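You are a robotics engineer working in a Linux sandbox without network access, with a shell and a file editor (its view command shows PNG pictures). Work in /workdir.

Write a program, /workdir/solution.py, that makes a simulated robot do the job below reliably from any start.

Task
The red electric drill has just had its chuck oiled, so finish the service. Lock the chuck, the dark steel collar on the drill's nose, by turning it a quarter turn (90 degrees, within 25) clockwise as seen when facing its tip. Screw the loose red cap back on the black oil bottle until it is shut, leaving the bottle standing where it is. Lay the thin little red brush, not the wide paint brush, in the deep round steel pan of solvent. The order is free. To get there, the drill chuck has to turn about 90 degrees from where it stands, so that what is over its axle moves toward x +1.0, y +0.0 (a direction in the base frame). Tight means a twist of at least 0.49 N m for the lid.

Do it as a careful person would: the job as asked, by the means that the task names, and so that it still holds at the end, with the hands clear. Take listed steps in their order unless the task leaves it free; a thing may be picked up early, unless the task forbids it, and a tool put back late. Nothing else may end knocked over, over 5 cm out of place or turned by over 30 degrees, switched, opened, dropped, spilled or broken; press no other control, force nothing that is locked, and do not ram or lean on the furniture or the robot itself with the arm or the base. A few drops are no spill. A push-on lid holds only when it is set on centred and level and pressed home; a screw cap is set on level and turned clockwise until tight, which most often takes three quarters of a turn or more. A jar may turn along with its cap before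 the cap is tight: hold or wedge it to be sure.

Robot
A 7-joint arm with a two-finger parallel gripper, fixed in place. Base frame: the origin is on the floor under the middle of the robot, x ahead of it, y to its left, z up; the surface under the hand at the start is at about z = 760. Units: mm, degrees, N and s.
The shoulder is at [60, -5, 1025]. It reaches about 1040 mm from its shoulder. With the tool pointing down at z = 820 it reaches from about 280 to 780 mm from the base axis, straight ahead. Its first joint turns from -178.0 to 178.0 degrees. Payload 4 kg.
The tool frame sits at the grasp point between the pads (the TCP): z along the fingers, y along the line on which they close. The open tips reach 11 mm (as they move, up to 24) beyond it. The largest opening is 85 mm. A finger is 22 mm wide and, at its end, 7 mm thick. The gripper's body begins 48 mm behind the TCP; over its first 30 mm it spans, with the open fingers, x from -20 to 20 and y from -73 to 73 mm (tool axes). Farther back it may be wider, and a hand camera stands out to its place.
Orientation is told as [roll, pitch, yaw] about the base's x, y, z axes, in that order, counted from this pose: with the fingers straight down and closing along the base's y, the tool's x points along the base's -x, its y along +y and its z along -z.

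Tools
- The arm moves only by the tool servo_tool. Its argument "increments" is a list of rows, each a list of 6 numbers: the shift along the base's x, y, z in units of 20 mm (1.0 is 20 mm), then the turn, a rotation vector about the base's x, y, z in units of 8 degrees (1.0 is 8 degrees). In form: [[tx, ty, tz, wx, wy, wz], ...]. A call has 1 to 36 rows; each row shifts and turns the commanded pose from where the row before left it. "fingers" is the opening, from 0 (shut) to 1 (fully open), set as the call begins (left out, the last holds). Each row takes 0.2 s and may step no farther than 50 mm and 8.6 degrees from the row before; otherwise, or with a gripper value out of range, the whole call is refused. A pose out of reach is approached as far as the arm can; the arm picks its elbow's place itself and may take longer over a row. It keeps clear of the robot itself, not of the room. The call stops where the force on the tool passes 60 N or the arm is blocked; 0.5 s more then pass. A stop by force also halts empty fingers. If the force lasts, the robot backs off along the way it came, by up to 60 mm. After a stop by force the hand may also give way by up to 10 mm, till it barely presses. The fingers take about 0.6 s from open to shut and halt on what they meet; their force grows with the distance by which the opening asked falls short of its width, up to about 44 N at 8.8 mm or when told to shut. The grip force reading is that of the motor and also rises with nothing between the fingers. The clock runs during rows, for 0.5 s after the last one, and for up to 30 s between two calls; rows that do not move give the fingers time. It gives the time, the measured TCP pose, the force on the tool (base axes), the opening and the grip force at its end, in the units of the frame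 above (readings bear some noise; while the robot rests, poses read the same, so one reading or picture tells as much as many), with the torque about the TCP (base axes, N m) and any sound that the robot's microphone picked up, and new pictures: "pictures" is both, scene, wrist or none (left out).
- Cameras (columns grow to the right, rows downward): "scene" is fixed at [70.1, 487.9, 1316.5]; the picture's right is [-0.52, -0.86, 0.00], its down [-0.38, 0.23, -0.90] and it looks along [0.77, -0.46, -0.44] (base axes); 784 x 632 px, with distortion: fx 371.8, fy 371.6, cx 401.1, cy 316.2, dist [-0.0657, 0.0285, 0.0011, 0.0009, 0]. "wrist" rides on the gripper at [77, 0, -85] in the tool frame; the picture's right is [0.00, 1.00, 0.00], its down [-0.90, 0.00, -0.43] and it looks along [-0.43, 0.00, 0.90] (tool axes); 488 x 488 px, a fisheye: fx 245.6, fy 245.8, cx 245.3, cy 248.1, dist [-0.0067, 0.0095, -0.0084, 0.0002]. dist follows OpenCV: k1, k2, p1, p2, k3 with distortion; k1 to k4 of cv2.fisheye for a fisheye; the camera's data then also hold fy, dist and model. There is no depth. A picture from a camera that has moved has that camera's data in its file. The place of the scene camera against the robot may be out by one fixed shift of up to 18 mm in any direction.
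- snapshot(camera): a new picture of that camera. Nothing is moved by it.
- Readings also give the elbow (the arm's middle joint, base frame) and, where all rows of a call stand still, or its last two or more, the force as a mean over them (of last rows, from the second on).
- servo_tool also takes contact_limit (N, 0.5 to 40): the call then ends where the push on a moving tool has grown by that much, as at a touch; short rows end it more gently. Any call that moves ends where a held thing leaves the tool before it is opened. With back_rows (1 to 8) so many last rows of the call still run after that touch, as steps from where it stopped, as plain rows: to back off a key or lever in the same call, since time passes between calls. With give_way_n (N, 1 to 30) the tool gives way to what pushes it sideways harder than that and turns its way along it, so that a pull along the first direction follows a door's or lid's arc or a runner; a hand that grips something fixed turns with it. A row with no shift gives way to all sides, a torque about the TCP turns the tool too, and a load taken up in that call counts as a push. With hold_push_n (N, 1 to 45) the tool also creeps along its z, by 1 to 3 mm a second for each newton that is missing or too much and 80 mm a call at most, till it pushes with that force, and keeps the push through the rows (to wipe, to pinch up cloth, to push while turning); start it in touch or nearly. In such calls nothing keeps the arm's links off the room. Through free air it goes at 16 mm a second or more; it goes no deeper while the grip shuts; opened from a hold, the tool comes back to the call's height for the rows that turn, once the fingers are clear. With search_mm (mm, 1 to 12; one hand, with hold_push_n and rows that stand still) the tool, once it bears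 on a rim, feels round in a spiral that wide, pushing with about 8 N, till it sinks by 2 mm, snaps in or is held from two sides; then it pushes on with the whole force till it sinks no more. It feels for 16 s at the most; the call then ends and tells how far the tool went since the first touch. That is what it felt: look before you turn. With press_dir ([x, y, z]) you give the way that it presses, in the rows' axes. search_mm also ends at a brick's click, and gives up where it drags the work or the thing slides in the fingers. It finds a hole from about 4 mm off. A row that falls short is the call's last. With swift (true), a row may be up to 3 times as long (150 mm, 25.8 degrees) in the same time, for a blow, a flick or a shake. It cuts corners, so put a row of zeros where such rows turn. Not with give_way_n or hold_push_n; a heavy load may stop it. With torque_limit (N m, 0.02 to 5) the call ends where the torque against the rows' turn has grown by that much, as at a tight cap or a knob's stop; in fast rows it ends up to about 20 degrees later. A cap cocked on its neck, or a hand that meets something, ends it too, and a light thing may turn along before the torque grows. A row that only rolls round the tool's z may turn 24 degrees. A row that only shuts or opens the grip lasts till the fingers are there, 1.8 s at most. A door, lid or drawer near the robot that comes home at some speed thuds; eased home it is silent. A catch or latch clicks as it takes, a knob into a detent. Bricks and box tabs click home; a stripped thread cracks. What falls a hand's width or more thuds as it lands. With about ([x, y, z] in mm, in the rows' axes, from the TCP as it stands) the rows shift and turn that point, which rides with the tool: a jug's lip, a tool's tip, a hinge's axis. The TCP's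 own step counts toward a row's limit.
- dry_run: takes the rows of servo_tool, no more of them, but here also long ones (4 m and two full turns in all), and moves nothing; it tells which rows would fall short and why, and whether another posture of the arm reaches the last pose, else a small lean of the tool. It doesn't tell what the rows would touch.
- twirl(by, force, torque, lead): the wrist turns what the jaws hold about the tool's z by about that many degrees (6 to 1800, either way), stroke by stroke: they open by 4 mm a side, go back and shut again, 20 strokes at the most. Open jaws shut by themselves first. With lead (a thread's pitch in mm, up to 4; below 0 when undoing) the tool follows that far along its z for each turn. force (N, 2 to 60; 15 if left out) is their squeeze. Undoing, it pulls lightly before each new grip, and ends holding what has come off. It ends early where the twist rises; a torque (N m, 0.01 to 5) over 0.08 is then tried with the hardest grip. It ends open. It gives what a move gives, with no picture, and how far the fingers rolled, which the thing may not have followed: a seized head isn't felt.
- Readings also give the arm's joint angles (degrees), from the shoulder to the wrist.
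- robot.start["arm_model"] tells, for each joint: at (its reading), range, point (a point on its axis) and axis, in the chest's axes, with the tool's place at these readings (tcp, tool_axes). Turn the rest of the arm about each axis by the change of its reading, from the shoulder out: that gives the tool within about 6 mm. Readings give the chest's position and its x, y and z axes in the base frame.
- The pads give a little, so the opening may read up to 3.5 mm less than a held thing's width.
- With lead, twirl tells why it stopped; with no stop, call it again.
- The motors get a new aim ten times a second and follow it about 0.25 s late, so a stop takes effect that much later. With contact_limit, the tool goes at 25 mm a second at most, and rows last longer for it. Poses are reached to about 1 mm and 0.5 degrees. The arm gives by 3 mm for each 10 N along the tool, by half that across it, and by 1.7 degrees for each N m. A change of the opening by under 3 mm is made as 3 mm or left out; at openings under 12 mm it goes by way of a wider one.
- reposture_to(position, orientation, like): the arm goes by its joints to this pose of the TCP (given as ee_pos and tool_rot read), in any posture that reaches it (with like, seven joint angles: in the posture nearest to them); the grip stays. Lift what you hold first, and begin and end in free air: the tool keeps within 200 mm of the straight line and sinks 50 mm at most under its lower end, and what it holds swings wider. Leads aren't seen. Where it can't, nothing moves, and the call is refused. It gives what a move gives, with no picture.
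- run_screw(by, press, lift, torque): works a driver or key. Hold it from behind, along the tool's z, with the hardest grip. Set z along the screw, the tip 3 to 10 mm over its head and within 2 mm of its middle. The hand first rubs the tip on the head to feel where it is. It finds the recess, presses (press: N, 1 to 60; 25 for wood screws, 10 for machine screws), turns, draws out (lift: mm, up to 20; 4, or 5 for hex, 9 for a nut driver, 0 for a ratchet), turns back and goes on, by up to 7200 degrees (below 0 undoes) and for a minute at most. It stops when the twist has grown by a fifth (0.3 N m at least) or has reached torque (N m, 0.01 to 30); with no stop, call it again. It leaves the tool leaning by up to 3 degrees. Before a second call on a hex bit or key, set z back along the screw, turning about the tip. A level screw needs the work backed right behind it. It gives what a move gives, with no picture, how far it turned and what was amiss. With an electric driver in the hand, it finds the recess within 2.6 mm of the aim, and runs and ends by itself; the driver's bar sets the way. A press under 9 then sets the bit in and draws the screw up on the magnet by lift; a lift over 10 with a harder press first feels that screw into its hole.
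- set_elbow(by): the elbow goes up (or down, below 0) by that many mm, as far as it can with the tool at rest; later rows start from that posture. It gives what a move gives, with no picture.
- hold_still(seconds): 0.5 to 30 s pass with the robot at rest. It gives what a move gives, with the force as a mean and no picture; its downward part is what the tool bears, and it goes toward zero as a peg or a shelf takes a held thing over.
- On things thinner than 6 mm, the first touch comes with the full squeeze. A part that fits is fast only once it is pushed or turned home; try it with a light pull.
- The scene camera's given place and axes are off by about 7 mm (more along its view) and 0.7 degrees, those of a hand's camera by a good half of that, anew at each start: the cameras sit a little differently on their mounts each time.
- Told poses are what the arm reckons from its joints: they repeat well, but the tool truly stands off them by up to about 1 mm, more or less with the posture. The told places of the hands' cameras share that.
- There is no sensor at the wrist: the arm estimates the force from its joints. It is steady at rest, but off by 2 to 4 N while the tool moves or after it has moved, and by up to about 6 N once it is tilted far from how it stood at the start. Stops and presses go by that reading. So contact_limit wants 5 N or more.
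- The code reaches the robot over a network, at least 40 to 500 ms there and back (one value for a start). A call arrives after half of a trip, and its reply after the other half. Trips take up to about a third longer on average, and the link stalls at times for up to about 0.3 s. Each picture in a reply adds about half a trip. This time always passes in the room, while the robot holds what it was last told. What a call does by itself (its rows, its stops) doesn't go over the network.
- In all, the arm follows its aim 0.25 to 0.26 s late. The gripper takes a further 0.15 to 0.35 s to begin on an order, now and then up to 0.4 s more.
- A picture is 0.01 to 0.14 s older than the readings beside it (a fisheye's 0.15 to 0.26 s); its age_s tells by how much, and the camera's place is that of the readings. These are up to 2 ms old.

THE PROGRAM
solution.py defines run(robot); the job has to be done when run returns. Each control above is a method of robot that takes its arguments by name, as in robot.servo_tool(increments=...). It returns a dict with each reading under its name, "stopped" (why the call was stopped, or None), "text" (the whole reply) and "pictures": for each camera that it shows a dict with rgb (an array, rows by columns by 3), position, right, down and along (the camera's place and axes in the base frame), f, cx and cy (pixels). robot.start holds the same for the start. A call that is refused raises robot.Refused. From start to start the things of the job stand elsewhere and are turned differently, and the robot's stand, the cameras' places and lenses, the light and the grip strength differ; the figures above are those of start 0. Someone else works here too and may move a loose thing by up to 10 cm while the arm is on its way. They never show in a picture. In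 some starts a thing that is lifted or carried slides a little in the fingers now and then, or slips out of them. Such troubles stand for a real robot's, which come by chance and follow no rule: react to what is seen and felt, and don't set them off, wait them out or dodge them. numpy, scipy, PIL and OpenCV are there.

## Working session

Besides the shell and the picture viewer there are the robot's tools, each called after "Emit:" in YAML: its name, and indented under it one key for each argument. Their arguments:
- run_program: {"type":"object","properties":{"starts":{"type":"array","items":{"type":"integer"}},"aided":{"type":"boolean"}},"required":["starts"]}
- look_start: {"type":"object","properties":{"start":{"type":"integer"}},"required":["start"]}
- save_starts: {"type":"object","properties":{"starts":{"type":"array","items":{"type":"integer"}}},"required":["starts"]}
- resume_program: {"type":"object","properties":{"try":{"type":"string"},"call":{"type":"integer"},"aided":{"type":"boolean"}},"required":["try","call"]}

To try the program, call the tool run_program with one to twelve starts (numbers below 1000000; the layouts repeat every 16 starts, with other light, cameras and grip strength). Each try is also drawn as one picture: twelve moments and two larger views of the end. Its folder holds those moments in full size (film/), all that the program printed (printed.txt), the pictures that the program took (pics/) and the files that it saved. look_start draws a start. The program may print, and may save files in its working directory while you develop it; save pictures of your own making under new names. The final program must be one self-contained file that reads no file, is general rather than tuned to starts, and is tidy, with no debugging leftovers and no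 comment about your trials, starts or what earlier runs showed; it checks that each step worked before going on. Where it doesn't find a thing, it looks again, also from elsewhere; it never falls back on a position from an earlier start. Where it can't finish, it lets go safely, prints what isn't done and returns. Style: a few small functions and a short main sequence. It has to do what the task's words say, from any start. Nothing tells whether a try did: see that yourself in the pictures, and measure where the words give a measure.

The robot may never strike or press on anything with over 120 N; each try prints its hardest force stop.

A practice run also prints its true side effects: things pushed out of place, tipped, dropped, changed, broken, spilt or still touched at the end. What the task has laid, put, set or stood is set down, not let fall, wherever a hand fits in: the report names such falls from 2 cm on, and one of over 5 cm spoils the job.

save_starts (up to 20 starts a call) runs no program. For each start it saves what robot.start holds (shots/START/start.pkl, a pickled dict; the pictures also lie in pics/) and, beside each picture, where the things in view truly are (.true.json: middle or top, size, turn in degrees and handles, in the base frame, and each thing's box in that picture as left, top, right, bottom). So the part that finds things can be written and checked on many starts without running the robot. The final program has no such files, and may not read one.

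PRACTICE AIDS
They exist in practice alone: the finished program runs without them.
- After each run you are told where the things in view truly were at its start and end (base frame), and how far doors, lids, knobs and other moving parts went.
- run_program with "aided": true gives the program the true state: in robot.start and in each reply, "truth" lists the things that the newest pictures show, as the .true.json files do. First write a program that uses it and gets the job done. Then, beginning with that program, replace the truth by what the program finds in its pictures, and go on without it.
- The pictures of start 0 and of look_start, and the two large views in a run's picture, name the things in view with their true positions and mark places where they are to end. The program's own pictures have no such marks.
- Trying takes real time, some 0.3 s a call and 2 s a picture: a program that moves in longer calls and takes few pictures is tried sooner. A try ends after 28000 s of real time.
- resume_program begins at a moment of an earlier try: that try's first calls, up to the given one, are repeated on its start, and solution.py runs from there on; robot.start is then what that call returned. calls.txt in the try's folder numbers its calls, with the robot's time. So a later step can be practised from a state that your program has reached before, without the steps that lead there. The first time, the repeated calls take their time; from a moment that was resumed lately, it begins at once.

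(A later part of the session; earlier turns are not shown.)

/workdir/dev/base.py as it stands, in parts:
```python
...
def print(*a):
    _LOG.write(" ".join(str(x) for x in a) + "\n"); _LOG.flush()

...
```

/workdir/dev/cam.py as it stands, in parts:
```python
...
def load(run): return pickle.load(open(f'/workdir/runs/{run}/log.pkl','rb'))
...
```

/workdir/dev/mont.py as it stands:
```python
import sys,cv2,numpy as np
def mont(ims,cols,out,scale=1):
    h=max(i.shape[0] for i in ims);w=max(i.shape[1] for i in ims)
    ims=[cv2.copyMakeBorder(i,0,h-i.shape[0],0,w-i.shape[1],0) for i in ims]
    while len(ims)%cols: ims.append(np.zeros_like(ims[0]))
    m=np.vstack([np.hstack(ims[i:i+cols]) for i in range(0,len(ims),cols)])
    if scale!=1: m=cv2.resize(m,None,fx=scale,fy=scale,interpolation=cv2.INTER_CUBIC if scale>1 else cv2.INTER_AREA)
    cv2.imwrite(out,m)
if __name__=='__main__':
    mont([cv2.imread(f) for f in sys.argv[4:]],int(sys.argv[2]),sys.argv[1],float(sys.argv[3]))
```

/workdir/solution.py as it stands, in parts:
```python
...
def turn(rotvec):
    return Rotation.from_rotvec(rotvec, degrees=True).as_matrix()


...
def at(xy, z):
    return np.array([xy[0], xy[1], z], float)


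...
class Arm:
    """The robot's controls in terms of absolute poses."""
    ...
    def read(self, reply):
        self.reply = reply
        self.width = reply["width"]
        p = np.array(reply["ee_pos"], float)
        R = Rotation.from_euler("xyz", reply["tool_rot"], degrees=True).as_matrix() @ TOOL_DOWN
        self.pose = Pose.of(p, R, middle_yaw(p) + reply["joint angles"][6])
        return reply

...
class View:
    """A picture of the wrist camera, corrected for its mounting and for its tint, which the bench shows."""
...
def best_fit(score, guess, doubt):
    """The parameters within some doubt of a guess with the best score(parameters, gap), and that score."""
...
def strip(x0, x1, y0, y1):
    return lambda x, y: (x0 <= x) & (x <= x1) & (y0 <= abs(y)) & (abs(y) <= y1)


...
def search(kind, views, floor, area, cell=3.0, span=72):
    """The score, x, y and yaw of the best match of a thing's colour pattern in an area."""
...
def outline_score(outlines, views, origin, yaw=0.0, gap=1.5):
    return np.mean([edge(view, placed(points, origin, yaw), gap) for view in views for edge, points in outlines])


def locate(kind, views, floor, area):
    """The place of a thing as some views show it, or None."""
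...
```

```bash
cd /workdir/dev; for r in 027_start1 027_start3 027_start2; do echo $r; ./lg $r 140 | grep -v ' pic ' | sed -n '/dropped/,$p' | head -40; done; cat sheet.py pv.py data.py
```

```text
027_start1
 115.7 # dropped [('motor oil bottle', [615.0, 203.0, 871.0], -27.0, 0), ('small grease brush', [403.0, 273.0, 765.0], -178.0, 0), ('lid', [
 115.7 TROUBLE dropped
 149.8 locate bottle 6 [615.3 204.3 152.3] 0.86 0.35
 149.8 locate cap 6 [542.8 548.   -0.7] 0.46 0.21
 149.8 locate chuck 6 [651.  384.8  89.5] 0.79 0.22
 149.8 locate pan 6 [ 588.6 -175.     0.6] 0.88 0.33
 149.8 locate brush 6 [424.5 275.8   1.6] 0.78 0.26
 180.1 locate bottle 4 [615.2 204.  152.5] 0.79 0.39
 180.1 top True [613.8 207.8 970.6] 0.22
 200.7 locate bottle 4 [615.3 203.8 152.4] 0.79 0.39
 200.7 top True [613.7 207.5 970.3] 0.22
 221.2 locate bottle 4 [615.2 204.1 152.5] 0.79 0.39
 221.2 top True [613.6 207.5 970. ] 0.22
 221.2 TROUBLE the bottle's top is not seen clearly
 254.9 locate bottle 6 [615.3 204.3 152.2] 0.86 0.35
 254.9 locate cap 6 [543. 548.   0.] 0.44 0.21
 254.9 locate chuck 6 [650.9 384.6  89.5] 0.79 0.22
 254.9 locate pan 6 [ 588.4 -175.1    2.1] 0.88 0.33
 254.9 locate brush 6 [424.6 275.8   1.6] 0.78 0.25
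 285.5 locate bottle 4 [615.1 204.  152.6] 0.79 0.39
 285.5 top True [613.6 207.9 970.5] 0.22
 306.0 locate bottle 4 [615.1 204.1 152.8] 0.79 0.39
 306.0 top True [613.6 207.8 970.8] 0.22
 326.6 locate bottle 4 [615.1 204.2 152.8] 0.79 0.4
 326.6 top True [613.1 209.8 974.7] 0.27
 326.6 TROUBLE the bottle's top is not seen clearly
 360.4 locate bottle 6 [615.2 204.2 152. ] 0.86 0.35
 360.4 locate cap 6 [5.428e+02 5.484e+02 3.000e-01] 0.44 0.21
 360.4 locate chuck 6 [650.7 384.7  89.5] 0.79 0.22
 360.4 locate pan 6 [ 588.4 -175.1    0.6] 0.88 0.33
 360.4 locate brush 6 [424.2 275.9   1.5] 0.78 0.25
 390.3 locate bottle 4 [615.3 204.2 152.8] 0.79 0.39
 390.3 top True [613.7 207.9 970.7] 0.22
 411.2 locate bottle 4 [615.  204.  152.6] 0.79 0.39
 411.2 top True [613.5 207.7 970.4] 0.22
 431.8 locate bottle 4 [615.2 204.2 152.8] 0.79 0.39
 431.8 top True [613.7 208.1 970.3] 0.22
 431.8 TROUBLE the bottle's top is not seen clearly
 467.3 locate bottle 6 [615.2 204.2 152.1] 0.86 0.35
 467.3 locate cap 6 [543.  548.1  -1.4] 0.46 0.21
027_start3
 105.2 # dropped [('motor oil bottle', [602.0, 206.0, 871.0], 85.0, 0), ('small grease brush', [626.0, 49.0, 765.0], -168.0, 0), ('lid', [60
 105.2 TROUBLE dropped
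 134.2 locate bottle 6 [601.3 207.4  84.9] 0.87 0.39
 134.2 locate cap 6 [ 5.409e+02  4.960e+02 -1.000e-01] 0.47 0.22
 134.2 locate chuck 6 [648.6 335.3  89.4] 0.74 0.24
 134.2 locate pan 6 [ 5.722e+02 -2.475e+02  1.000e-01] 0.87 0.28
 134.2 locate brush 6 [645.6  54.7  12.1] 0.63 0.37
 161.6 locate bottle 4 [601.5 206.6  85. ] 0.72 0.4
 161.6 top True [605.2 208.2 974.7] 0.4
 180.0 locate bottle 4 [601.6 206.4  85.2] 0.72 0.4
 180.0 top True [605.4 208.1 975.2] 0.4
 198.2 locate bottle 4 [601.4 206.5  85.2] 0.72 0.41
 198.2 top True [605.3 208.2 975.1] 0.41
 198.2 TROUBLE the bottle's top is not seen clearly
 228.1 locate bottle 6 [601.2 207.4  84.9] 0.86 0.38
 228.1 locate cap 6 [5.408e+02 4.963e+02 1.000e-01] 0.47 0.22
 228.1 locate chuck 6 [648.8 335.1  89.5] 0.74 0.23
 228.1 locate pan 6 [ 572.2 -247.5    3.2] 0.87 0.28
 228.1 locate brush 6 [645.5  54.7  12.2] 0.63 0.38
 255.3 locate bottle 4 [601.5 206.5  85.1] 0.72 0.41
 255.3 top True [605.3 208.2 974.8] 0.41
 273.7 locate bottle 4 [601.5 206.5  85. ] 0.73 0.4
 273.7 top True [605.3 208.1 974.9] 0.39
 292.1 locate bottle 4 [601.5 206.4  85.2] 0.72 0.4
 292.1 top True [605.3 208.3 974.8] 0.4
 292.1 TROUBLE the bottle's top is not seen clearly
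 321.8 locate bottle 6 [601.3 207.1  84.6] 0.87 0.39
 321.8 locate cap 6 [540.8 496.   -0. ] 0.45 0.23
 321.8 locate chuck 6 [648.5 335.2  89.3] 0.74 0.23
 321.8 locate pan 6 [ 572.2 -247.5   -1. ] 0.87 0.28
 321.8 locate brush 6 [645.3  54.6  12.2] 0.63 0.37
 349.7 locate bottle 4 [601.5 206.5  85.1] 0.72 0.41
 349.7 top True [605.2 208.2 974.9] 0.41
 368.1 locate bottle 4 [601.4 206.2  85. ] 0.72 0.41
 368.1 top True [605.4 208.1 975.2] 0.41
 386.3 locate bottle 4 [601.5 206.4  85.1] 0.72 0.4
 386.3 top True [605.2 208.  974.7] 0.39
 386.3 TROUBLE the bottle's top is not seen clearly
 417.4 locate bottle 6 [601.3 207.2  84.8] 0.87 0.39
 417.4 locate cap 6 [ 5.407e+02  4.961e+02 -3.000e-01] 0.45 0.23
027_start2
 117.0 # dropped [('motor oil bottle', [570.0, 171.0, 871.0], -113.0, 0), ('small grease brush', [423.0, 207.0, 765.0], 77.0, 0)]
 117.0 TROUBLE dropped
 149.8 locate bottle 6 [570.5 170.7  67.1] 0.7 0.43
 149.8 locate cap 6 [492.6 494.5  -2.3] 0.54 0.23
 149.8 locate chuck 6 [601.3 332.7  89.8] 0.8 0.27
 149.8 locate pan 6 [578.6 -91.3   0.6] 0.87 0.38
 149.8 locate brush 6 [418.6 186.3  76.9] 0.85 0.32
 180.1 locate bottle 4 [570.6 170.1  67.9] 0.8 0.48
 180.1 top False [570.5 170.4 972.9] 0.57
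 192.6 locate cap 1 [483.9 490.3   1.9] 0.4 0.18
 192.6 TROUBLE the cap is not where it was
 237.1 locate bottle 6 [570.4 170.9  67.2] 0.7 0.44
 237.1 locate cap 6 [492.5 494.5  -0.9] 0.53 0.23
 237.1 locate chuck 6 [601.2 332.4  89.8] 0.8 0.28
 237.1 locate pan 6 [ 5.787e+02 -9.110e+01 -1.000e-01] 0.88 0.41
 237.1 locate brush 6 [418.9 186.3  77.1] 0.86 0.37
 267.2 locate bottle 4 [570.7 170.2  67.9] 0.79 0.47
 267.2 top False [570.6 170.2 972.7] 0.54
 278.7 locate cap 1 [483.9 490.2   1.3] 0.4 0.19
 278.7 TROUBLE the cap is not where it was
 323.5 locate bottle 6 [570.4 170.7  66.8] 0.7 0.44
 323.5 locate cap 6 [ 4.924e+02  4.945e+02 -1.000e-01] 0.52 0.23
 323.5 locate chuck 6 [601.2 332.3  89.8] 0.8 0.28
 323.5 locate pan 6 [ 5.79e+02 -9.16e+01  1.00e-01] 0.88 0.41
 323.5 locate brush 6 [418.7 186.1  77.1] 0.86 0.38
 354.2 locate bottle 4 [570.5 170.2  68. ] 0.79 0.47
 354.2 top False [570.4 170.4 973.2] 0.55
 365.5 locate cap 1 [483.9 490.2   1.1] 0.4 0.19
 365.5 TROUBLE the cap is not where it was
 409.9 locate bottle 6 [570.4 170.9  67.3] 0.7 0.45
 409.9 locate cap 6 [492.2 494.6  -1.9] 0.54 0.23
 409.9 locate chuck 6 [601.1 332.4  89.8] 0.8 0.28
 409.9 locate pan 6 [578.6 -91.1   1.2] 0.88 0.42
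 409.9 locate brush 6 [418.8 186.1  77.2] 0.86 0.37
 439.5 locate bottle 4 [570.5 170.2  67.8] 0.79 0.47
 439.5 top False [570.2 170.6 972.9] 0.56
 451.0 locate cap 1 [483.6 490.1   1.4] 0.4 0.19
 451.0 TROUBLE the cap is not where it was
 495.2 locate bottle 6 [570.4 170.8  67.5] 0.7 0.44
 495.2 locate cap 6 [4.924e+02 4.943e+02 4.000e-01] 0.54 0.23
import sys,glob
from PIL import Image, ImageDraw
run=sys.argv[1]; idx=eval(sys.argv[2]); W=int(sys.argv[3]) if len(sys.argv)>3 else 320
fs=sorted(glob.glob(f'/workdir/runs/{run}/pics/*wrist.png'),key=lambda f:int(f.split('/')[-1].split('_')[0]))
print(len(fs))
fs=[fs[i] for i in idx]
cols=min(len(fs),1280//W)
im=Image.new('RGB',(cols*W,((len(fs)+cols-1)//cols)*W))
for i,f in enumerate(fs):
    c=Image.open(f).convert('RGB').resize((W,W)); ImageDraw.Draw(c).text((4,4),f.split('/')[-1],fill=(255,255,0)); im.paste(c,((i%cols)*W,(i//cols)*W))
im.save('/tmp/sheet.png')
"""Views rebuilt from the saved pictures of any run."""
import sys,glob,json,numpy as np
sys.path.insert(0,'/workdir')
import solution as S
from PIL import Image
At=np.array([[0,1,0],[-0.9,0,-0.43],[-0.43,0,0.9]]).T
def files(run):
    return sorted([f for f in glob.glob(f'/workdir/runs/{run}/pics/*_wrist.json')],key=lambda f:int(f.split('/')[-1].split('_')[0]))
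def tool(j):
    A=np.array([j['right'],j['down'],j['along']]).T
    R=S.Rotation.from_matrix(A@np.linalg.inv(At)).as_matrix()
    return S.Pose.of(np.array(j['position'])-R@[77,0,-85],R,0)
def view(f,opening=32,mount=np.zeros(6),tint=None):
    j=json.load(open(f)); j['rgb']=np.array(Image.open(f[:-5]+'.png').convert('RGB'))
    return S.View(j,tool(j),opening,mount,tint)
PANS={0:(620,-160),1:(587,-175),2:(578,-90),3:(572,-248),4:(661,-99),5:(553,-14),6:(744,14),7:(580,-60),8:(662,-55),9:(617,-120),10:(578,-175),11:(690,6),12:(538,-1),13:(652,-64),14:(644,-38),15:(677,-72)}
def pan_views(run):
    pan=np.array(PANS[int(run.split('start')[1])%16],float)
    for f in files(run):
        t=tool(json.load(open(f)))
        if abs(t.p[2]-910)<6 and abs(S.apart(t.p,pan)-40)<12: yield f,pan
import pickle,glob,sys,time
sys.path.insert(0,'/workdir/dev')
from mont import mont
def src(*names): return "".join(open(f'/workdir/dev/{n}.py').read() for n in names)
def runs(pat='0[01]*'): return sorted(glob.glob(f'/workdir/runs/{pat}/shots.pkl'))
class R0: pass
def views(path,G,mount=None):
    import numpy as np
    out=[]
    for s in pickle.load(open(path,'rb')):
        r=R0();r.start=s['reply'];a=G['Arm'](r)
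        v=G['View'](s['pic'],a.pose,a.width,np.zeros(6) if mount is None else mount);v.tag=s['tag'];v.truth=s['truth'];v.rgb=s['pic']['rgb'];v.reply=s['reply'];out.append(v)
    return out
def meta(run,G,which=None):
    import numpy as np, cv2, re
    log=open(f'/workdir/runs/{run}/log.txt').read()
    m=re.search(r'calibrated \[(.*?)\] ([\d.]+)',log); mount=np.array(m.group(1).split(),float); floor=float(m.group(2))
    out={}
    for i,s in enumerate(pickle.load(open(f'/workdir/runs/{run}/meta.pkl','rb'))):
        if which is not None and i not in which: continue
        r=R0();r.start=s['reply'];a=G['Arm'](r);pic=dict(s['pic'],rgb=cv2.imdecode(s['jpg'],1))
        v=G['View'](pic,a.pose,a.width,mount);v.truth=s['truth'];v.rgb=pic['rgb'];v.reply=s['reply'];v.floor=floor;out[i]=v
    return out
def draw(im,v,points,col=(0,255,0),k=1):
    import numpy as np, cv2
    cv2.polylines(im,[cv2.convexHull((v.project(points)*k*16+(k-1)*8).astype(np.int32))],True,col,1,cv2.LINE_AA,4)
```

```bash
cd /workdir/dev; ./lg 027_start3 60 | grep -n 'pic\|top\|dropped' | sed -n '12,32p'; grep -h 'top True' ../runs/02[0-7]*/log.txt | awk '{print $NF}' | sort -n | uniq -c | head -50; python3 sheet.py 027_start3 "[21,22,23,24,25,26,27,28]"
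```

```text
19:  65.8   [35] pic 10 bottle[602, 206, 871]/85.0 lid[420, 330
23:  84.4   [49] pic 11 bottle[602, 206, 871]/85.0 lid[420, 330
25:  89.8   [52] pic 12 bottle[602, 206, 871]/85.0 lid[629, 194
27: 105.2 # dropped [('motor oil bottle', [602.0, 206.0, 871.0]
28: 105.2 TROUBLE dropped
29: 112.1   [69] pic 13 bottle[602, 206, 871]/85.0 lid[606, 208
30: 117.0   [72] pic 14 bottle[602, 206, 871]/85.0 lid[606, 208
31: 121.4   [75] pic 15 bottle[602, 206, 871]/85.0 lid[606, 208
32: 125.3   [78] pic 16 bottle[602, 206, 871]/85.0 lid[606, 208
33: 129.3   [81] pic 17 bottle[602, 206, 871]/85.0 lid[606, 208
34: 134.2   [84] pic 18 bottle[602, 206, 871]/85.0 lid[606, 208
40: 147.4   [87] pic 19 bottle[602, 206, 871]/85.0 lid[606, 208
41: 152.1   [90] pic 20 bottle[602, 206, 871]/85.0 lid[606, 208
42: 156.8   [93] pic 21 bottle[602, 206, 871]/85.0 lid[606, 208
43: 161.6   [96] pic 22 bottle[602, 206, 871]/85.0 lid[606, 208
45: 161.6 top True [605.2 208.2 974.7] 0.4
46: 165.9   [99] pic 23 bottle[602, 206, 871]/85.0 lid[606, 208
47: 170.6   [102] pic 24 bottle[602, 206, 871]/85.0 lid[606, 20
48: 175.3   [105] pic 25 bottle[602, 206, 871]/85.0 lid[606, 20
49: 180.0   [108] pic 26 bottle[602, 206, 871]/85.0 lid[606, 20
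51: 180.0 top True [605.4 208.1 975.2] 0.4
     12 0.22
      2 0.26
      1 0.27
      2 0.39
      7 0.4
      8 0.41
      2 0.42
      5 0.43
      2 0.44
      1 0.45
      7 0.46
      1 0.48
      1 0.49
      2 0.5
117
```

View /tmp/sheet.png

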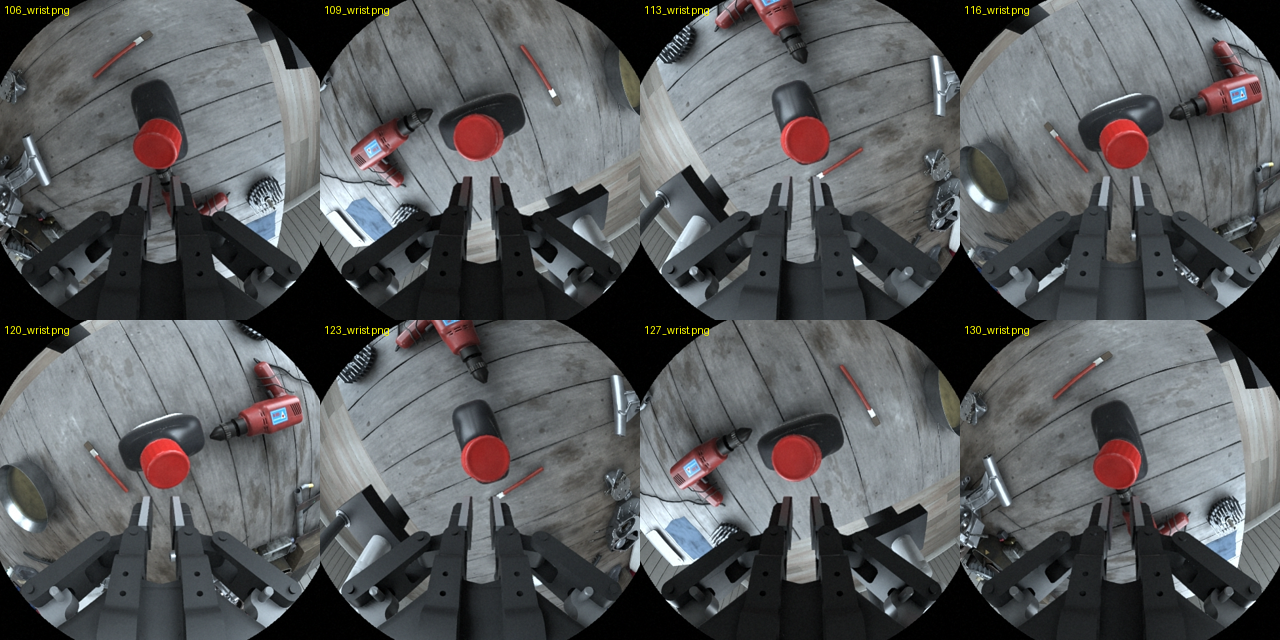

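```bash
cd /workdir/dev; cat > cock.py <<'EOF'
import sys,re,pickle,time,numpy as np,cv2
sys.path.insert(0,'/workdir')
import solution as S
def sets(run):
    log=open(f'/workdir/runs/{run}/log.txt').read()
    m=re.search(r'calibrated \[(.*?)\] ([\d.]+)',log); mount=np.array(m.group(1).split(),float); floor=float(m.group(2))
    meta=pickle.load(open(f'/workdir/runs/{run}/meta.pkl','rb'))
    last=None;n=0;tint=None
    class R:pass
    def view(i,tint):
        s=meta[i];r=R();r.start=s['reply'];a=S.Arm(r);pic=dict(s['pic'],rgb=cv2.imdecode(s['jpg'],1))
        return S.View(pic,a.pose,a.width,mount,tint)
    tint=view(0,None).tint
    for l in log.splitlines():
        m=re.search(r'pic (\d+)',l)
        if m: last=int(m.group(1))
        m=re.search(r'locate bottle 4 \[(.*?)\]',l)
        if m: b=np.array(m.group(1).split(),float)
        if 'top True' in l and n<2:
            n+=1
            yield [view(i,tint) for i in range(last-3,last+1)],S.at(b,floor),meta[last]['truth'].get('lid'),l
for run in sys.argv[1:]:
    for views,p,t,l in sets(run):
        t0=time.time()
        M=S.CAP_SHAPE-S.UP*11
        def score(q,gap): return S.outline_score([(S.redder_inside,M@S.turn((q[3],q[4],0)).T)],views,q[:3],gap=gap)
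        q,s=S.best_fit(score,(*(p+S.UP*(S.NECK_HEIGHT+11)),0,0),(10,10,14,35,35))
        print(run,l.strip(),'| off',(q[:3]-p).round(1),'tilt',q[3:].round(),round(s,2),'| true',t and (t['centre'],t['tilt']),round(time.time()-t0,1))
EOF
python3 cock.py 027_start1 027_start3 027_start4 027_start7 027_start8 027_start9 027_start13 026_start4 026_start5 026_start6
```

```text
027_start1 180.1 top True [613.8 207.8 970.6] 0.22 | off [ -2.7   6.4 229.2] tilt [-29. -10.] 0.4 | true ([612.0, 210.0, 987.0], 32) 0.8
027_start1 200.7 top True [613.7 207.5 970.3] 0.22 | off [ -2.8   6.7 229.2] tilt [-30. -11.] 0.39 | true ([612.0, 210.0, 987.0], 32) 1.3
027_start3 161.6 top True [605.2 208.2 974.7] 0.4 | off [  3.5   1.6 229.4] tilt [-12.  18.] 0.53 | true ([606.0, 208.0, 987.0], 21) 0.9
027_start3 180.0 top True [605.4 208.1 975.2] 0.4 | off [  3.5   1.7 229.6] tilt [-11.  18.] 0.53 | true ([606.0, 208.0, 987.0], 21) 1.1
027_start4 225.3 top True [637.6 148.5 968.1] 0.46 | off [  0.3  -0.3 219.1] tilt [1. 3.] 0.47 | true ([638.0, 148.0, 979.0], 0) 0.9
027_start4 330.7 top True [637.7 148.8 965.5] 0.48 | off [ 1.000e-01 -2.000e-01  2.164e+02] tilt [-1.  1.] 0.48 | true ([638.0, 149.0, 976.0], 0) 0.9
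027_start7 136.9 top True [663.7 206.7 967.3] 0.41 | off [0.000e+00 2.000e-01 2.176e+02] tilt [2. 3.] 0.41 | true ([664.0, 208.0, 978.0], 0) 0.8
027_start7 243.1 top True [664.6 202.4 964.9] 0.41 | off [ 1.000e-01 -2.000e-01  2.152e+02] tilt [2. 4.] 0.41 | true ([665.0, 203.0, 976.0], 0) 0.7
027_start8 145.1 top True [638.1 196.3 968.5] 0.46 | off [-2.000e-01 -1.000e-01  2.198e+02] tilt [1. 1.] 0.47 | true ([638.0, 196.0, 978.0], 0) 0.8
027_start8 244.3 top True [635.5 192.9 965.8] 0.45 | off [-1.000e-01  1.000e-01  2.171e+02] tilt [2. 2.] 0.46 | true ([636.0, 192.0, 976.0], 0) 0.7
027_start9 335.7 top True [621.2 203.1 967.4] 0.5 | off [-1.000e-01 -0.000e+00  2.181e+02] tilt [1. 0.] 0.49 | true ([621.0, 203.0, 978.0], 0) 0.8
027_start9 433.6 top True [621.6 203.4 964.6] 0.49 | off [ -0.4  -0.4 215.4] tilt [-1.  2.] 0.49 | true ([622.0, 203.0, 976.0], 0) 0.8
027_start13 135.8 top True [612.2 218.1 967.7] 0.44 | off [-5.000e-01  1.000e-01  2.183e+02] tilt [3. 1.] 0.45 | true ([612.0, 219.0, 978.0], 0) 1.0
027_start13 255.9 top True [612.9 217.2 964.9] 0.43 | off [-4.000e-01 -2.000e-01  2.156e+02] tilt [3. 1.] 0.44 | true ([613.0, 218.0, 976.0], 0) 0.8
026_start4 164.9 top True [638.4 149.3 967.9] 0.46 | off [ 4.000e-01 -2.000e-01  2.187e+02] tilt [1. 2.] 0.47 | true ([639.0, 149.0, 979.0], 0) 1.1
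026_start4 280.3 top True [638.9 148.6 965.3] 0.46 | off [  0.3  -0.3 216.2] tilt [1. 2.] 0.48 | true ([639.0, 149.0, 976.0], 0) 1.0
```

```bash
cd /workdir/dev; grep -h 'locate cap 6' ../runs/0[12]*/log.txt | awk '{print $(NF-1)}' | sort -n | uniq -c | tr '\n' ';'; echo; grep -h 'locate cap 1' ../runs/0[12]*/log.txt | awk '{print $(NF-1)}' | sort -n | uniq -c| tr '\n' ';'; echo; ./lg 027_start2 60 | sed -n '/dropped/,$p' | head -12
cat > hid.py <<'EOF'
import sys,re,pickle,time,numpy as np,cv2
sys.path.insert(0,'/workdir')
import solution as S
S.LOG=lambda *a: print('   ',*a)
def load(run):
    log=open(f'/workdir/runs/{run}/log.txt').read()
    m=re.search(r'calibrated \[(.*?)\] ([\d.]+)',log); mount=np.array(m.group(1).split(),float); floor=float(m.group(2))
    meta=pickle.load(open(f'/workdir/runs/{run}/meta.pkl','rb'))
    class R:pass
    def view(i,tint):
        s=meta[i];r=R();r.start=s['reply'];a=S.Arm(r);pic=dict(s['pic'],rgb=cv2.imdecode(s['jpg'],1))
        v=S.View(pic,a.pose,a.width,mount,tint);v.rgb=pic['rgb'];return v
    tint=view(0,None).tint
    return (lambda i:view(i,tint)),floor
if __name__=='__main__':
    view,floor=load(sys.argv[1])
    vs=[view(i) for i in eval(sys.argv[2])]
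    for v in vs: S.locate(S.CAP,[v],floor,S.WORK_AREA)
    im=np.vstack([np.hstack([v.rgb for v in vs[:3]]),np.hstack([v.rgb for v in vs[3:6]])])
    cv2.imwrite('/tmp/sheet.png',im[...,::-1])
EOF
python3 hid.py 027_start2 "range(13,19)"
```

```text
      1 0.33;      4 0.44;      7 0.45;     13 0.46;      8 0.47;      3 0.48;      1 0.49;      2 0.5;      4 0.51;      2 0.52;      5 0.53;      6 0.54;      2 0.55;      1 0.67;      1 0.69;      1 0.78;      1 0.79;      1 0.81;      3 0.84;      3 0.85;      2 0.86;      5 0.87;      3 0.88;      9 0.89;      8 0.9;     12 0.91;      7 0.92;      4 0.93;     25 0.94;      9 0.95;
      4 0.33;      5 0.4;      2 0.41;      1 0.42;      1 0.43;      1 0.44;      1 0.53;      1 0.63;      1 0.65;      1 0.69;      2 0.7;      1 0.71;      4 0.73;      2 0.74;     68 0.77;
 117.0 # dropped [('motor oil bottle', [570.0, 171.0, 871.0]
 117.0 TROUBLE dropped
 124.7   [67] pic 13 bottle[570, 171, 871]/-113.0 chuck[600,
 130.2   [70] pic 14 bottle[570, 171, 871]/-113.0 lid[613, 1
 135.3   [73] pic 15 bottle[570, 171, 871]/-113.0 chuck[600,
 139.8   [76] pic 16 bottle[570, 171, 871]/-113.0 lid[613, 1
 144.4   [79] pic 17 bottle[570, 171, 871]/-113.0 chuck[600,
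 149.8   [82] pic 18 bottle[570, 171, 871]/-113.0 lid[613, 1
 149.8 locate bottle 6 [570.5 170.7  67.1] 0.7 0.43
 149.8 locate cap 6 [492.6 494.5  -2.3] 0.54 0.23
 149.8 locate chuck 6 [601.3 332.7  89.8] 0.8 0.27
 149.8 locate pan 6 [578.6 -91.3   0.6] 0.87 0.38
    locate cap 1 [493.4 496.5  -0.8] 0.4 0.36
    locate cap 1 [613.1 137.4   1.1] 0.52 0.31
    locate cap 1 [492.4 493.1  -1.5] 0.44 0.36
    locate cap 1 [492.5 497.2  -4.5] 0.48 0.38
    locate cap 1 [613.2 138.6   1.8] 0.74 0.56
    locate cap 1 [441.3 214.8  -9.6] 0.2 0.09
```

View /tmp/sheet.png

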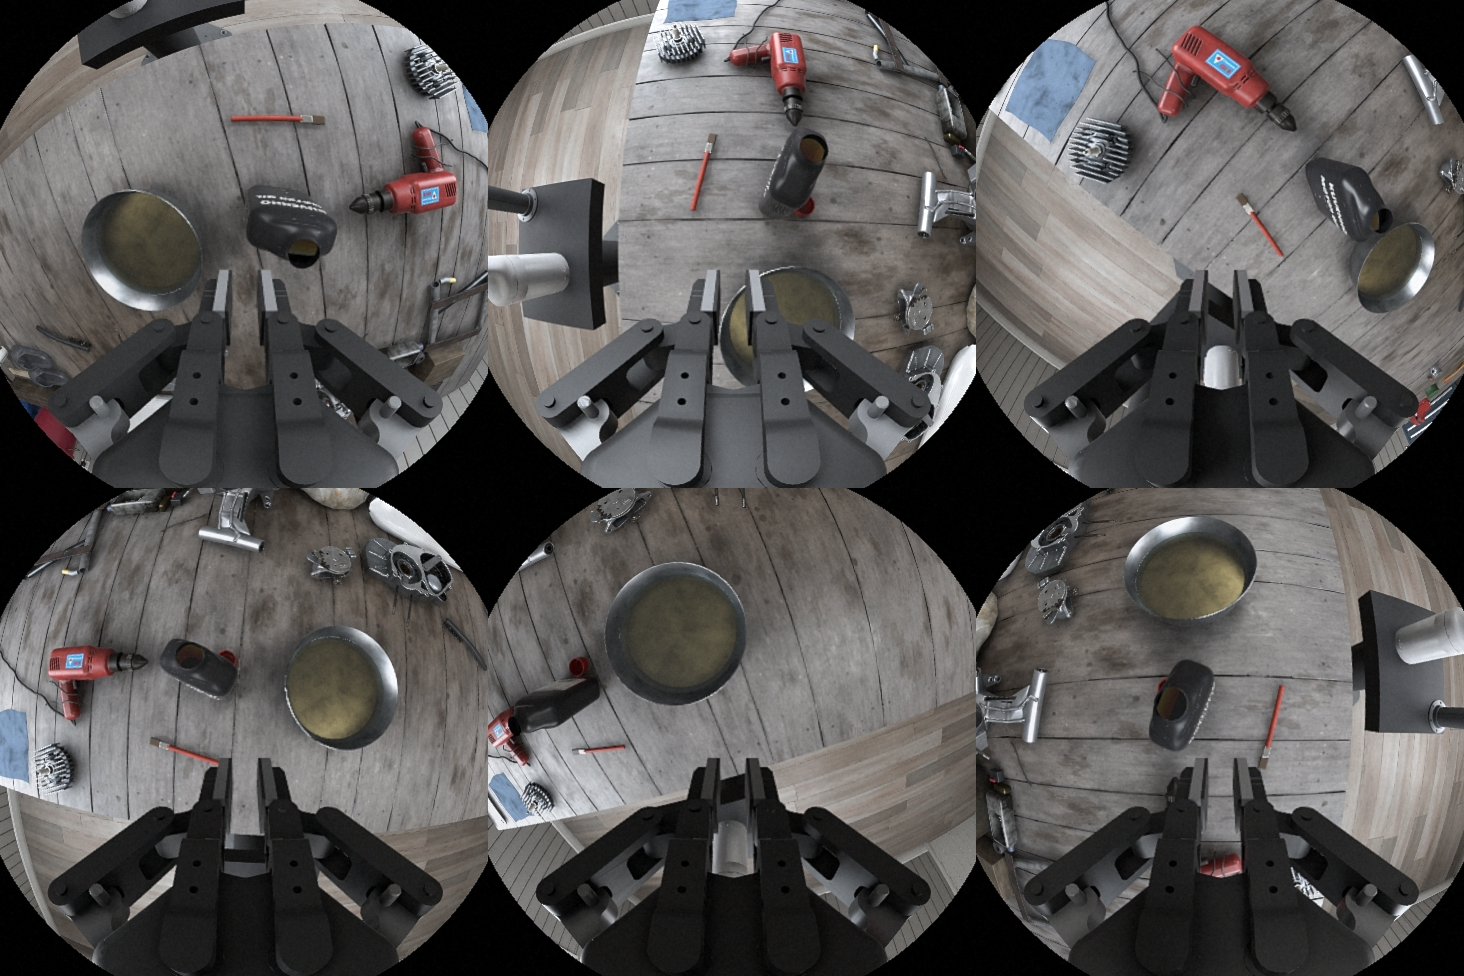

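```bash
cd /workdir/dev; mkdir -p v4src; cp head.py arm.py camera.py fit.py find.py bench.py tasks.py v4src/; grep -B3 -A6 'locate cap 1 .* 0.53 ' ../runs/0[12]*/log.txt | cut -c1-170 | head -20; python3 - <<'EOF'
import json,glob
f=glob.glob('/workdir/shots/0/pics/*wrist.true.json')+glob.glob('/workdir/shots/0/*/*scene.true.json')
for x in f[:2]:
    for t in json.load(open(x)) if isinstance(json.load(open(x)),list) else json.load(open(x)).get('things',[]):
        if 'brush' in t['name']: print(t)
EOF
grep -h -A14 'brush grip .*(-88, -30)' ../runs/027_start*/log.txt | cut -c1-200 | head -50
```

```text
../runs/027_start9/log.txt- 240.7   [141] 15  p [441.2, 176.5, 860.8] [-0.1, -0.1, -95.0] F [1.7, 0.0, 1.5] Tz -0.01 w 61.9 g 0.0 j7 67.4  
../runs/027_start9/log.txt- 241.4   [142] 1  p [441.1, 176.0, 860.6] [0.0, 0.0, -94.9] F [1.8, 0.0, 1.5] Tz -0.04 w 61.9 g 0.0 j7 67.5  
../runs/027_start9/log.txt- 241.4   [143] pic 34 bottle[622, 201, 871]/-99.0 lid[440, 175, 771]/33.0 chuck[700, 431, 793]/-0.0 brush[489, 324, 765]/8.0 pan[617, -120, 798
../runs/027_start9/log.txt: 241.4 locate cap 1 [440.3 174.3   0.7] 0.53 0.56
../runs/027_start9/log.txt- 241.4 side 0.36 0.56 [441. 179.  81.]
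../runs/027_start9/log.txt- 241.4 inside 0.56
../runs/027_start9/log.txt- 241.4 tip -65 36
../runs/027_start9/log.txt- 243.0   [144] 1 {'fingers': 0.59} p [441.1, 176.0, 860.7] [0.0, 0.0, -94.9] F [1.7, -0.1, 1.5] Tz -0.05 w 50.0 g 0.0 j7 67.5  
../runs/027_start9/log.txt- 249.0   [145] 27  p [441.3, 173.9, 835.8] [0.0, 0.2, 139.7] F [-0.1, 0.2, 1.5] Tz 0.08 w 50.0 g 0.1 j7 -43.6  
../runs/027_start9/log.txt- 251.6   [146] 5 {'contact_limit': 12} p [446.5, 170.1, 785.3] [-0.1, -33.0, 140.2] F [0.5, -2.5, 0.4] Tz 0.09 w 50.0 g 0.0 j7 -21.6  
{'name': 'small grease brush', 'centre': [392.0, 156.0, 765.0], 'size': [161.0, 16.0, 10.0], 'yaw': 169.0, 'tilt': 0, 'foot_top_z': [760.0, 770.0], 'box': [358, 169, 391, 236]}
{'name': 'small grease brush', 'centre': [392.0, 156.0, 765.0], 'size': [161.0, 16.0, 10.0], 'yaw': 169.0, 'tilt': 0, 'foot_top_z': [760.0, 770.0], 'box': [439, 458, 491, 535]}
 456.8 brush grip [481.3 -32.6 785.9] 46 (-88, -30) [-21, -21, -21, -21, -16, -10, 9, -4]
 460.3   [270] 6  p [481.7, -30.5, 861.1] [0.3, -30.0, 45.5] F [0.1, 0.0, 0.3] Tz -0.08 w 32.0 g 0.0 j7 -48.7  
 466.7   [271] 28 {'contact_limit': 6} p [481.8, -34.2, 785.8] [-0.2, -29.7, 45.7] F [0.9, -0.1, -0.4] Tz -0.07 w 32.0 g 0.0 j7 -29.8 stopped in row 28: the force on the tool changed by as much as was
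 467.6   [272] 1  p [481.3, -32.8, 787.7] [-0.2, -29.7, 45.7] F [0.7, 0.4, -1.1] Tz -0.16 w 32.0 g 0.0 j7 -30.0  
 468.9   [273] 1 {'fingers': 0.0} p [481.5, -34.1, 787.6] [-0.2, -29.7, 45.7] F [0.5, 0.2, -0.9] Tz -0.16 w 0.0 g 29.3 j7 -30.1  
 468.9 TROUBLE the fingers closed to 0 mm and not on the brush
 470.3   [274] 1 {'fingers': 0.16} p [481.5, -34.0, 787.6] [-0.2, -29.7, 45.7] F [0.5, 0.2, -1.0] Tz -0.15 w 14.0 g 0.0 j7 -30.1  
 471.4   [275] 2  p [472.5, -42.4, 834.8] [-0.3, -29.7, 45.7] F [0.1, 0.9, -0.8] Tz -0.15 w 14.0 g 0.1 j7 -40.2  
 473.9   [276] 8  p [472.0, -42.5, 1100.6] [-0.4, -29.9, 45.8] F [0.1, 0.1, -0.3] Tz -0.2 w 14.0 g 0.1 j7 -94.6  
 487.0   [277] 0 {'position': [520, 120, np.float64(1100.5381873319293)], 'orientation': [0, 0, -15], 'like': [15, 25, 0, 65, 0, 90, 150]} p [520.0, 120.3, 1100.4] [0.0, -0.1, -15.1] F [-0.2, 0.3, -0.
 488.3   [278] 3  p [520.0, 120.3, 1100.4] [0.0, -0.1, -15.1] F [-0.2, 0.2, -0.9] Tz 0.04 w 14.0 g 0.0 j7 149.4  
 489.2   [279] 1  p [520.0, 120.3, 1100.4] [0.0, -0.1, -15.1] F [-0.2, 0.2, -0.9] Tz 0.05 w 14.0 g 0.1 j7 149.4  
 489.2   [280] pic 56 bottle[614, 218, 871]/30.0 lid[614, 218, 976]/-27.0 chuck[650, 380, 793]/-91.2 brush[537, 99, 765]/45.0 pan[653, -65, 798]/100.0
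 493.4   [281] 15  p [479.9, 29.9, 1100.6] [0.3, 25.4, -89.6] F [0.0, 0.4, -1.4] Tz 0.04 w 14.0 g 0.1 j7 109.8  
 494.3   [282] 1  p [480.0, 30.0, 1100.6] [0.3, 25.4, -89.5] F [0.1, 0.6, -1.5] Tz 0.05 w 14.0 g 0.1 j7 109.8  
--
 436.7 brush grip [ 438.2 -160.3  786.3] 90 (-88, -30) [-21, -21, -21, -21, -16, -10, 11, -8]
 439.3   [266] 6  p [438.6, -160.4, 861.3] [0.0, -30.1, 89.5] F [2.2, -1.1, -1.6] Tz 0.26 w 32.0 g 0.1 j7 -18.5  
 445.5   [267] 28 {'contact_limit': 6} p [438.7, -160.4, 785.8] [0.0, -29.9, 89.5] F [0.5, -2.8, -0.1] Tz 0.12 w 32.0 g 0.1 j7 -12.4 stopped in row 28: the force on the tool changed by as much as was 
 446.4   [268] 1  p [438.9, -160.1, 787.7] [-0.1, -29.9, 89.6] F [0.7, -2.3, -1.4] Tz -0.12 w 32.0 g 0.1 j7 -12.6  
 447.7   [269] 1 {'fingers': 0.0} p [438.9, -160.1, 787.7] [-0.1, -29.9, 89.6] F [0.7, -2.3, -1.3] Tz -0.13 w 0.0 g 34.6 j7 -12.5  
 447.7 TROUBLE the fingers closed to 0 mm and not on the brush
 448.9   [270] 1 {'fingers': 0.16} p [438.9, -160.1, 787.7] [-0.1, -29.9, 89.6] F [0.7, -2.3, -1.3] Tz -0.12 w 14.0 g 0.0 j7 -12.5  
 450.0   [271] 2  p [438.5, -172.9, 835.4] [-0.2, -29.8, 89.6] F [3.0, -2.0, -1.3] Tz -0.18 w 14.0 g 0.1 j7 -16.0  
 452.4   [272] 8  p [438.6, -172.9, 1101.0] [-0.1, -29.8, 89.6] F [1.2, -3.2, -1.0] Tz -0.3 w 14.0 g 0.0 j7 -37.3  
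 462.7   [273] 0 {'position': [520, 120, np.float64(1100.9212522498526)], 'orientation': [0, 0, -15], 'like': [15, 25, 0, 65, 0, 90, 150]} p [520.1, 119.6, 1100.9] [0.1, 0.2, -15.1] F [0.7, 0.6, -2.2]
 463.9   [274] 3  p [520.1, 120.4, 1100.9] [0.1, -0.3, -15.1] F [0.8, 0.6, -1.8] Tz -0.03 w 14.0 g 0.0 j7 149.6  
 464.8   [275] 1  p [520.2, 120.4, 1100.8] [0.1, -0.3, -15.1] F [0.8, 0.6, -1.8] Tz -0.04 w 14.0 g 0.1 j7 149.6  
 464.8   [276] pic 56 bottle[664, 203, 871]/-174.0 lid[664, 203, 976]/24.0 chuck[600, 380, 793]/-93.4 brush[440, -60, 765]/90.0 pan[584, -60, 798]/-38.0
 468.8   [277] 15  p [479.7, 29.2, 1101.1] [-0.2, 24.9, -89.9] F [1.8, -1.0, -1.5] Tz -0.12 w 14.0 g 0.0 j7 108.6  
 469.7   [278] 1  p [479.7, 29.5, 1101.2] [-0.1, 24.9, -89.8] F [1.8, -1.0, -1.5] Tz -0.12 w 14.0 g 0.1 j7 108.6  
--
 461.5 brush grip [527.1 185.2 785.4] 338 (-88, -30) [-29, -28, -28, -26, -23, -18, 20, -59]
 469.7   [278] 33  p [527.2, 186.0, 860.6] [0.0, -30.0, -21.9] F [1.0, 0.9, 0.5] Tz 0.08 w 31.9 g 0.0 j7 82.8  
 475.9   [279] 28 {'contact_limit': 6} p [527.5, 186.0, 785.7] [0.0, -30.0, -21.9] F [-2.2, -0.2, 1.2] Tz 0.22 w 31.9 g 0.1 j7 71.4 stopped in row 27: the force on the tool changed by as much as was a
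 476.8   [280] 1  p [527.4, 186.2, 788.0] [0.1, -30.0, -21.9] F [-2.1, 0.9, 0.2] Tz 0.12 w 31.9 g 0.2 j7 71.7  
 478.0   [281] 1 {'fingers': 0.0} p [527.3, 186.3, 788.1] [0.1, -30.0, -21.9] F [-2.1, 1.0, 0.2] Tz 0.12 w 0.0 g 27.6 j7 71.7  
 478.0 TROUBLE the fingers closed to 0 mm and not on the brush
 479.3   [282] 1 {'fingers': 0.16} p [527.4, 186.3, 788.1] [0.1, -30.0, -21.9] F [-2.0, 1.0, 0.2] Tz 0.13 w 13.9 g 0.0 j7 71.7  
 480.4   [283] 2  p [515.1, 190.8, 835.5] [0.1, -30.0, -21.9] F [-0.1, -0.4, -2.4] Tz 0.18 w 13.9 g 0.2 j7 77.0  
 482.7   [284] 8  p [515.4, 190.9, 1100.5] [0.2, -29.9, -21.9] F [0.3, 1.8, -2.2] Tz 0.06 w 13.9 g 0.1 j7 110.6  
 485.5   [285] 0 {'position': [520, 120, np.float64(1100.0097936071372)], 'orientation': [0, 0, -15], 'like': [15, 25, 0, 65, 0, 90, 150]} p [519.8, 119.8, 1100.0] [0.2, -0.1, -15.1] F [0.7, 1.2, 1.7]
 486.8   [286] 3  p [519.7, 119.9, 1099.9] [0.1, -0.1, -15.1] F [0.7, 1.1, 1.8] Tz 0.0 w 13.9 g 0.1 j7 150.3  
 487.7   [287] 1  p [519.7, 119.9, 1099.9] [0.1, -0.1, -15.1] F [0.7, 1.1, 1.6] Tz 0.0 w 13.9 g 0.0 j7 150.3  
 487.7   [288] pic 58 bottle[635, 193, 871]/163.0 lid[635, 193, 976]/-25.0 chuck[649, 380, 793]/-91.5 brush[620, 147, 765]/-22.0 pan[662, -55, 798]/84.0
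 491.8   [289] 15  p [480.2, 30.7, 1100.3] [-0.2, 25.1, -89.8] F [3.1, 0.9, 0.3] Tz 0.22 w 13.9 g 0.1 j7 109.1  
 492.7   [290] 1  p [480.2, 30.9, 1100.2] [-0.2, 25.1, -89.7] F [3.1, 0.9, 0.3] Tz 0.22 w 13.9 g 0.0 j7 109.1  
--
 531.5 brush grip [526.8 185.4 785.4] 338 (-88, -30) [-29, -28, -28, -27, -23, -18, 20, -59]
 539.5   [311] 33  p [527.8, 185.8, 861.2] [-0.4, -29.8, -21.9] F [1.9, 0.6, 0.9] Tz 0.23 w 31.9 g 0.1 j7 84.5  
```

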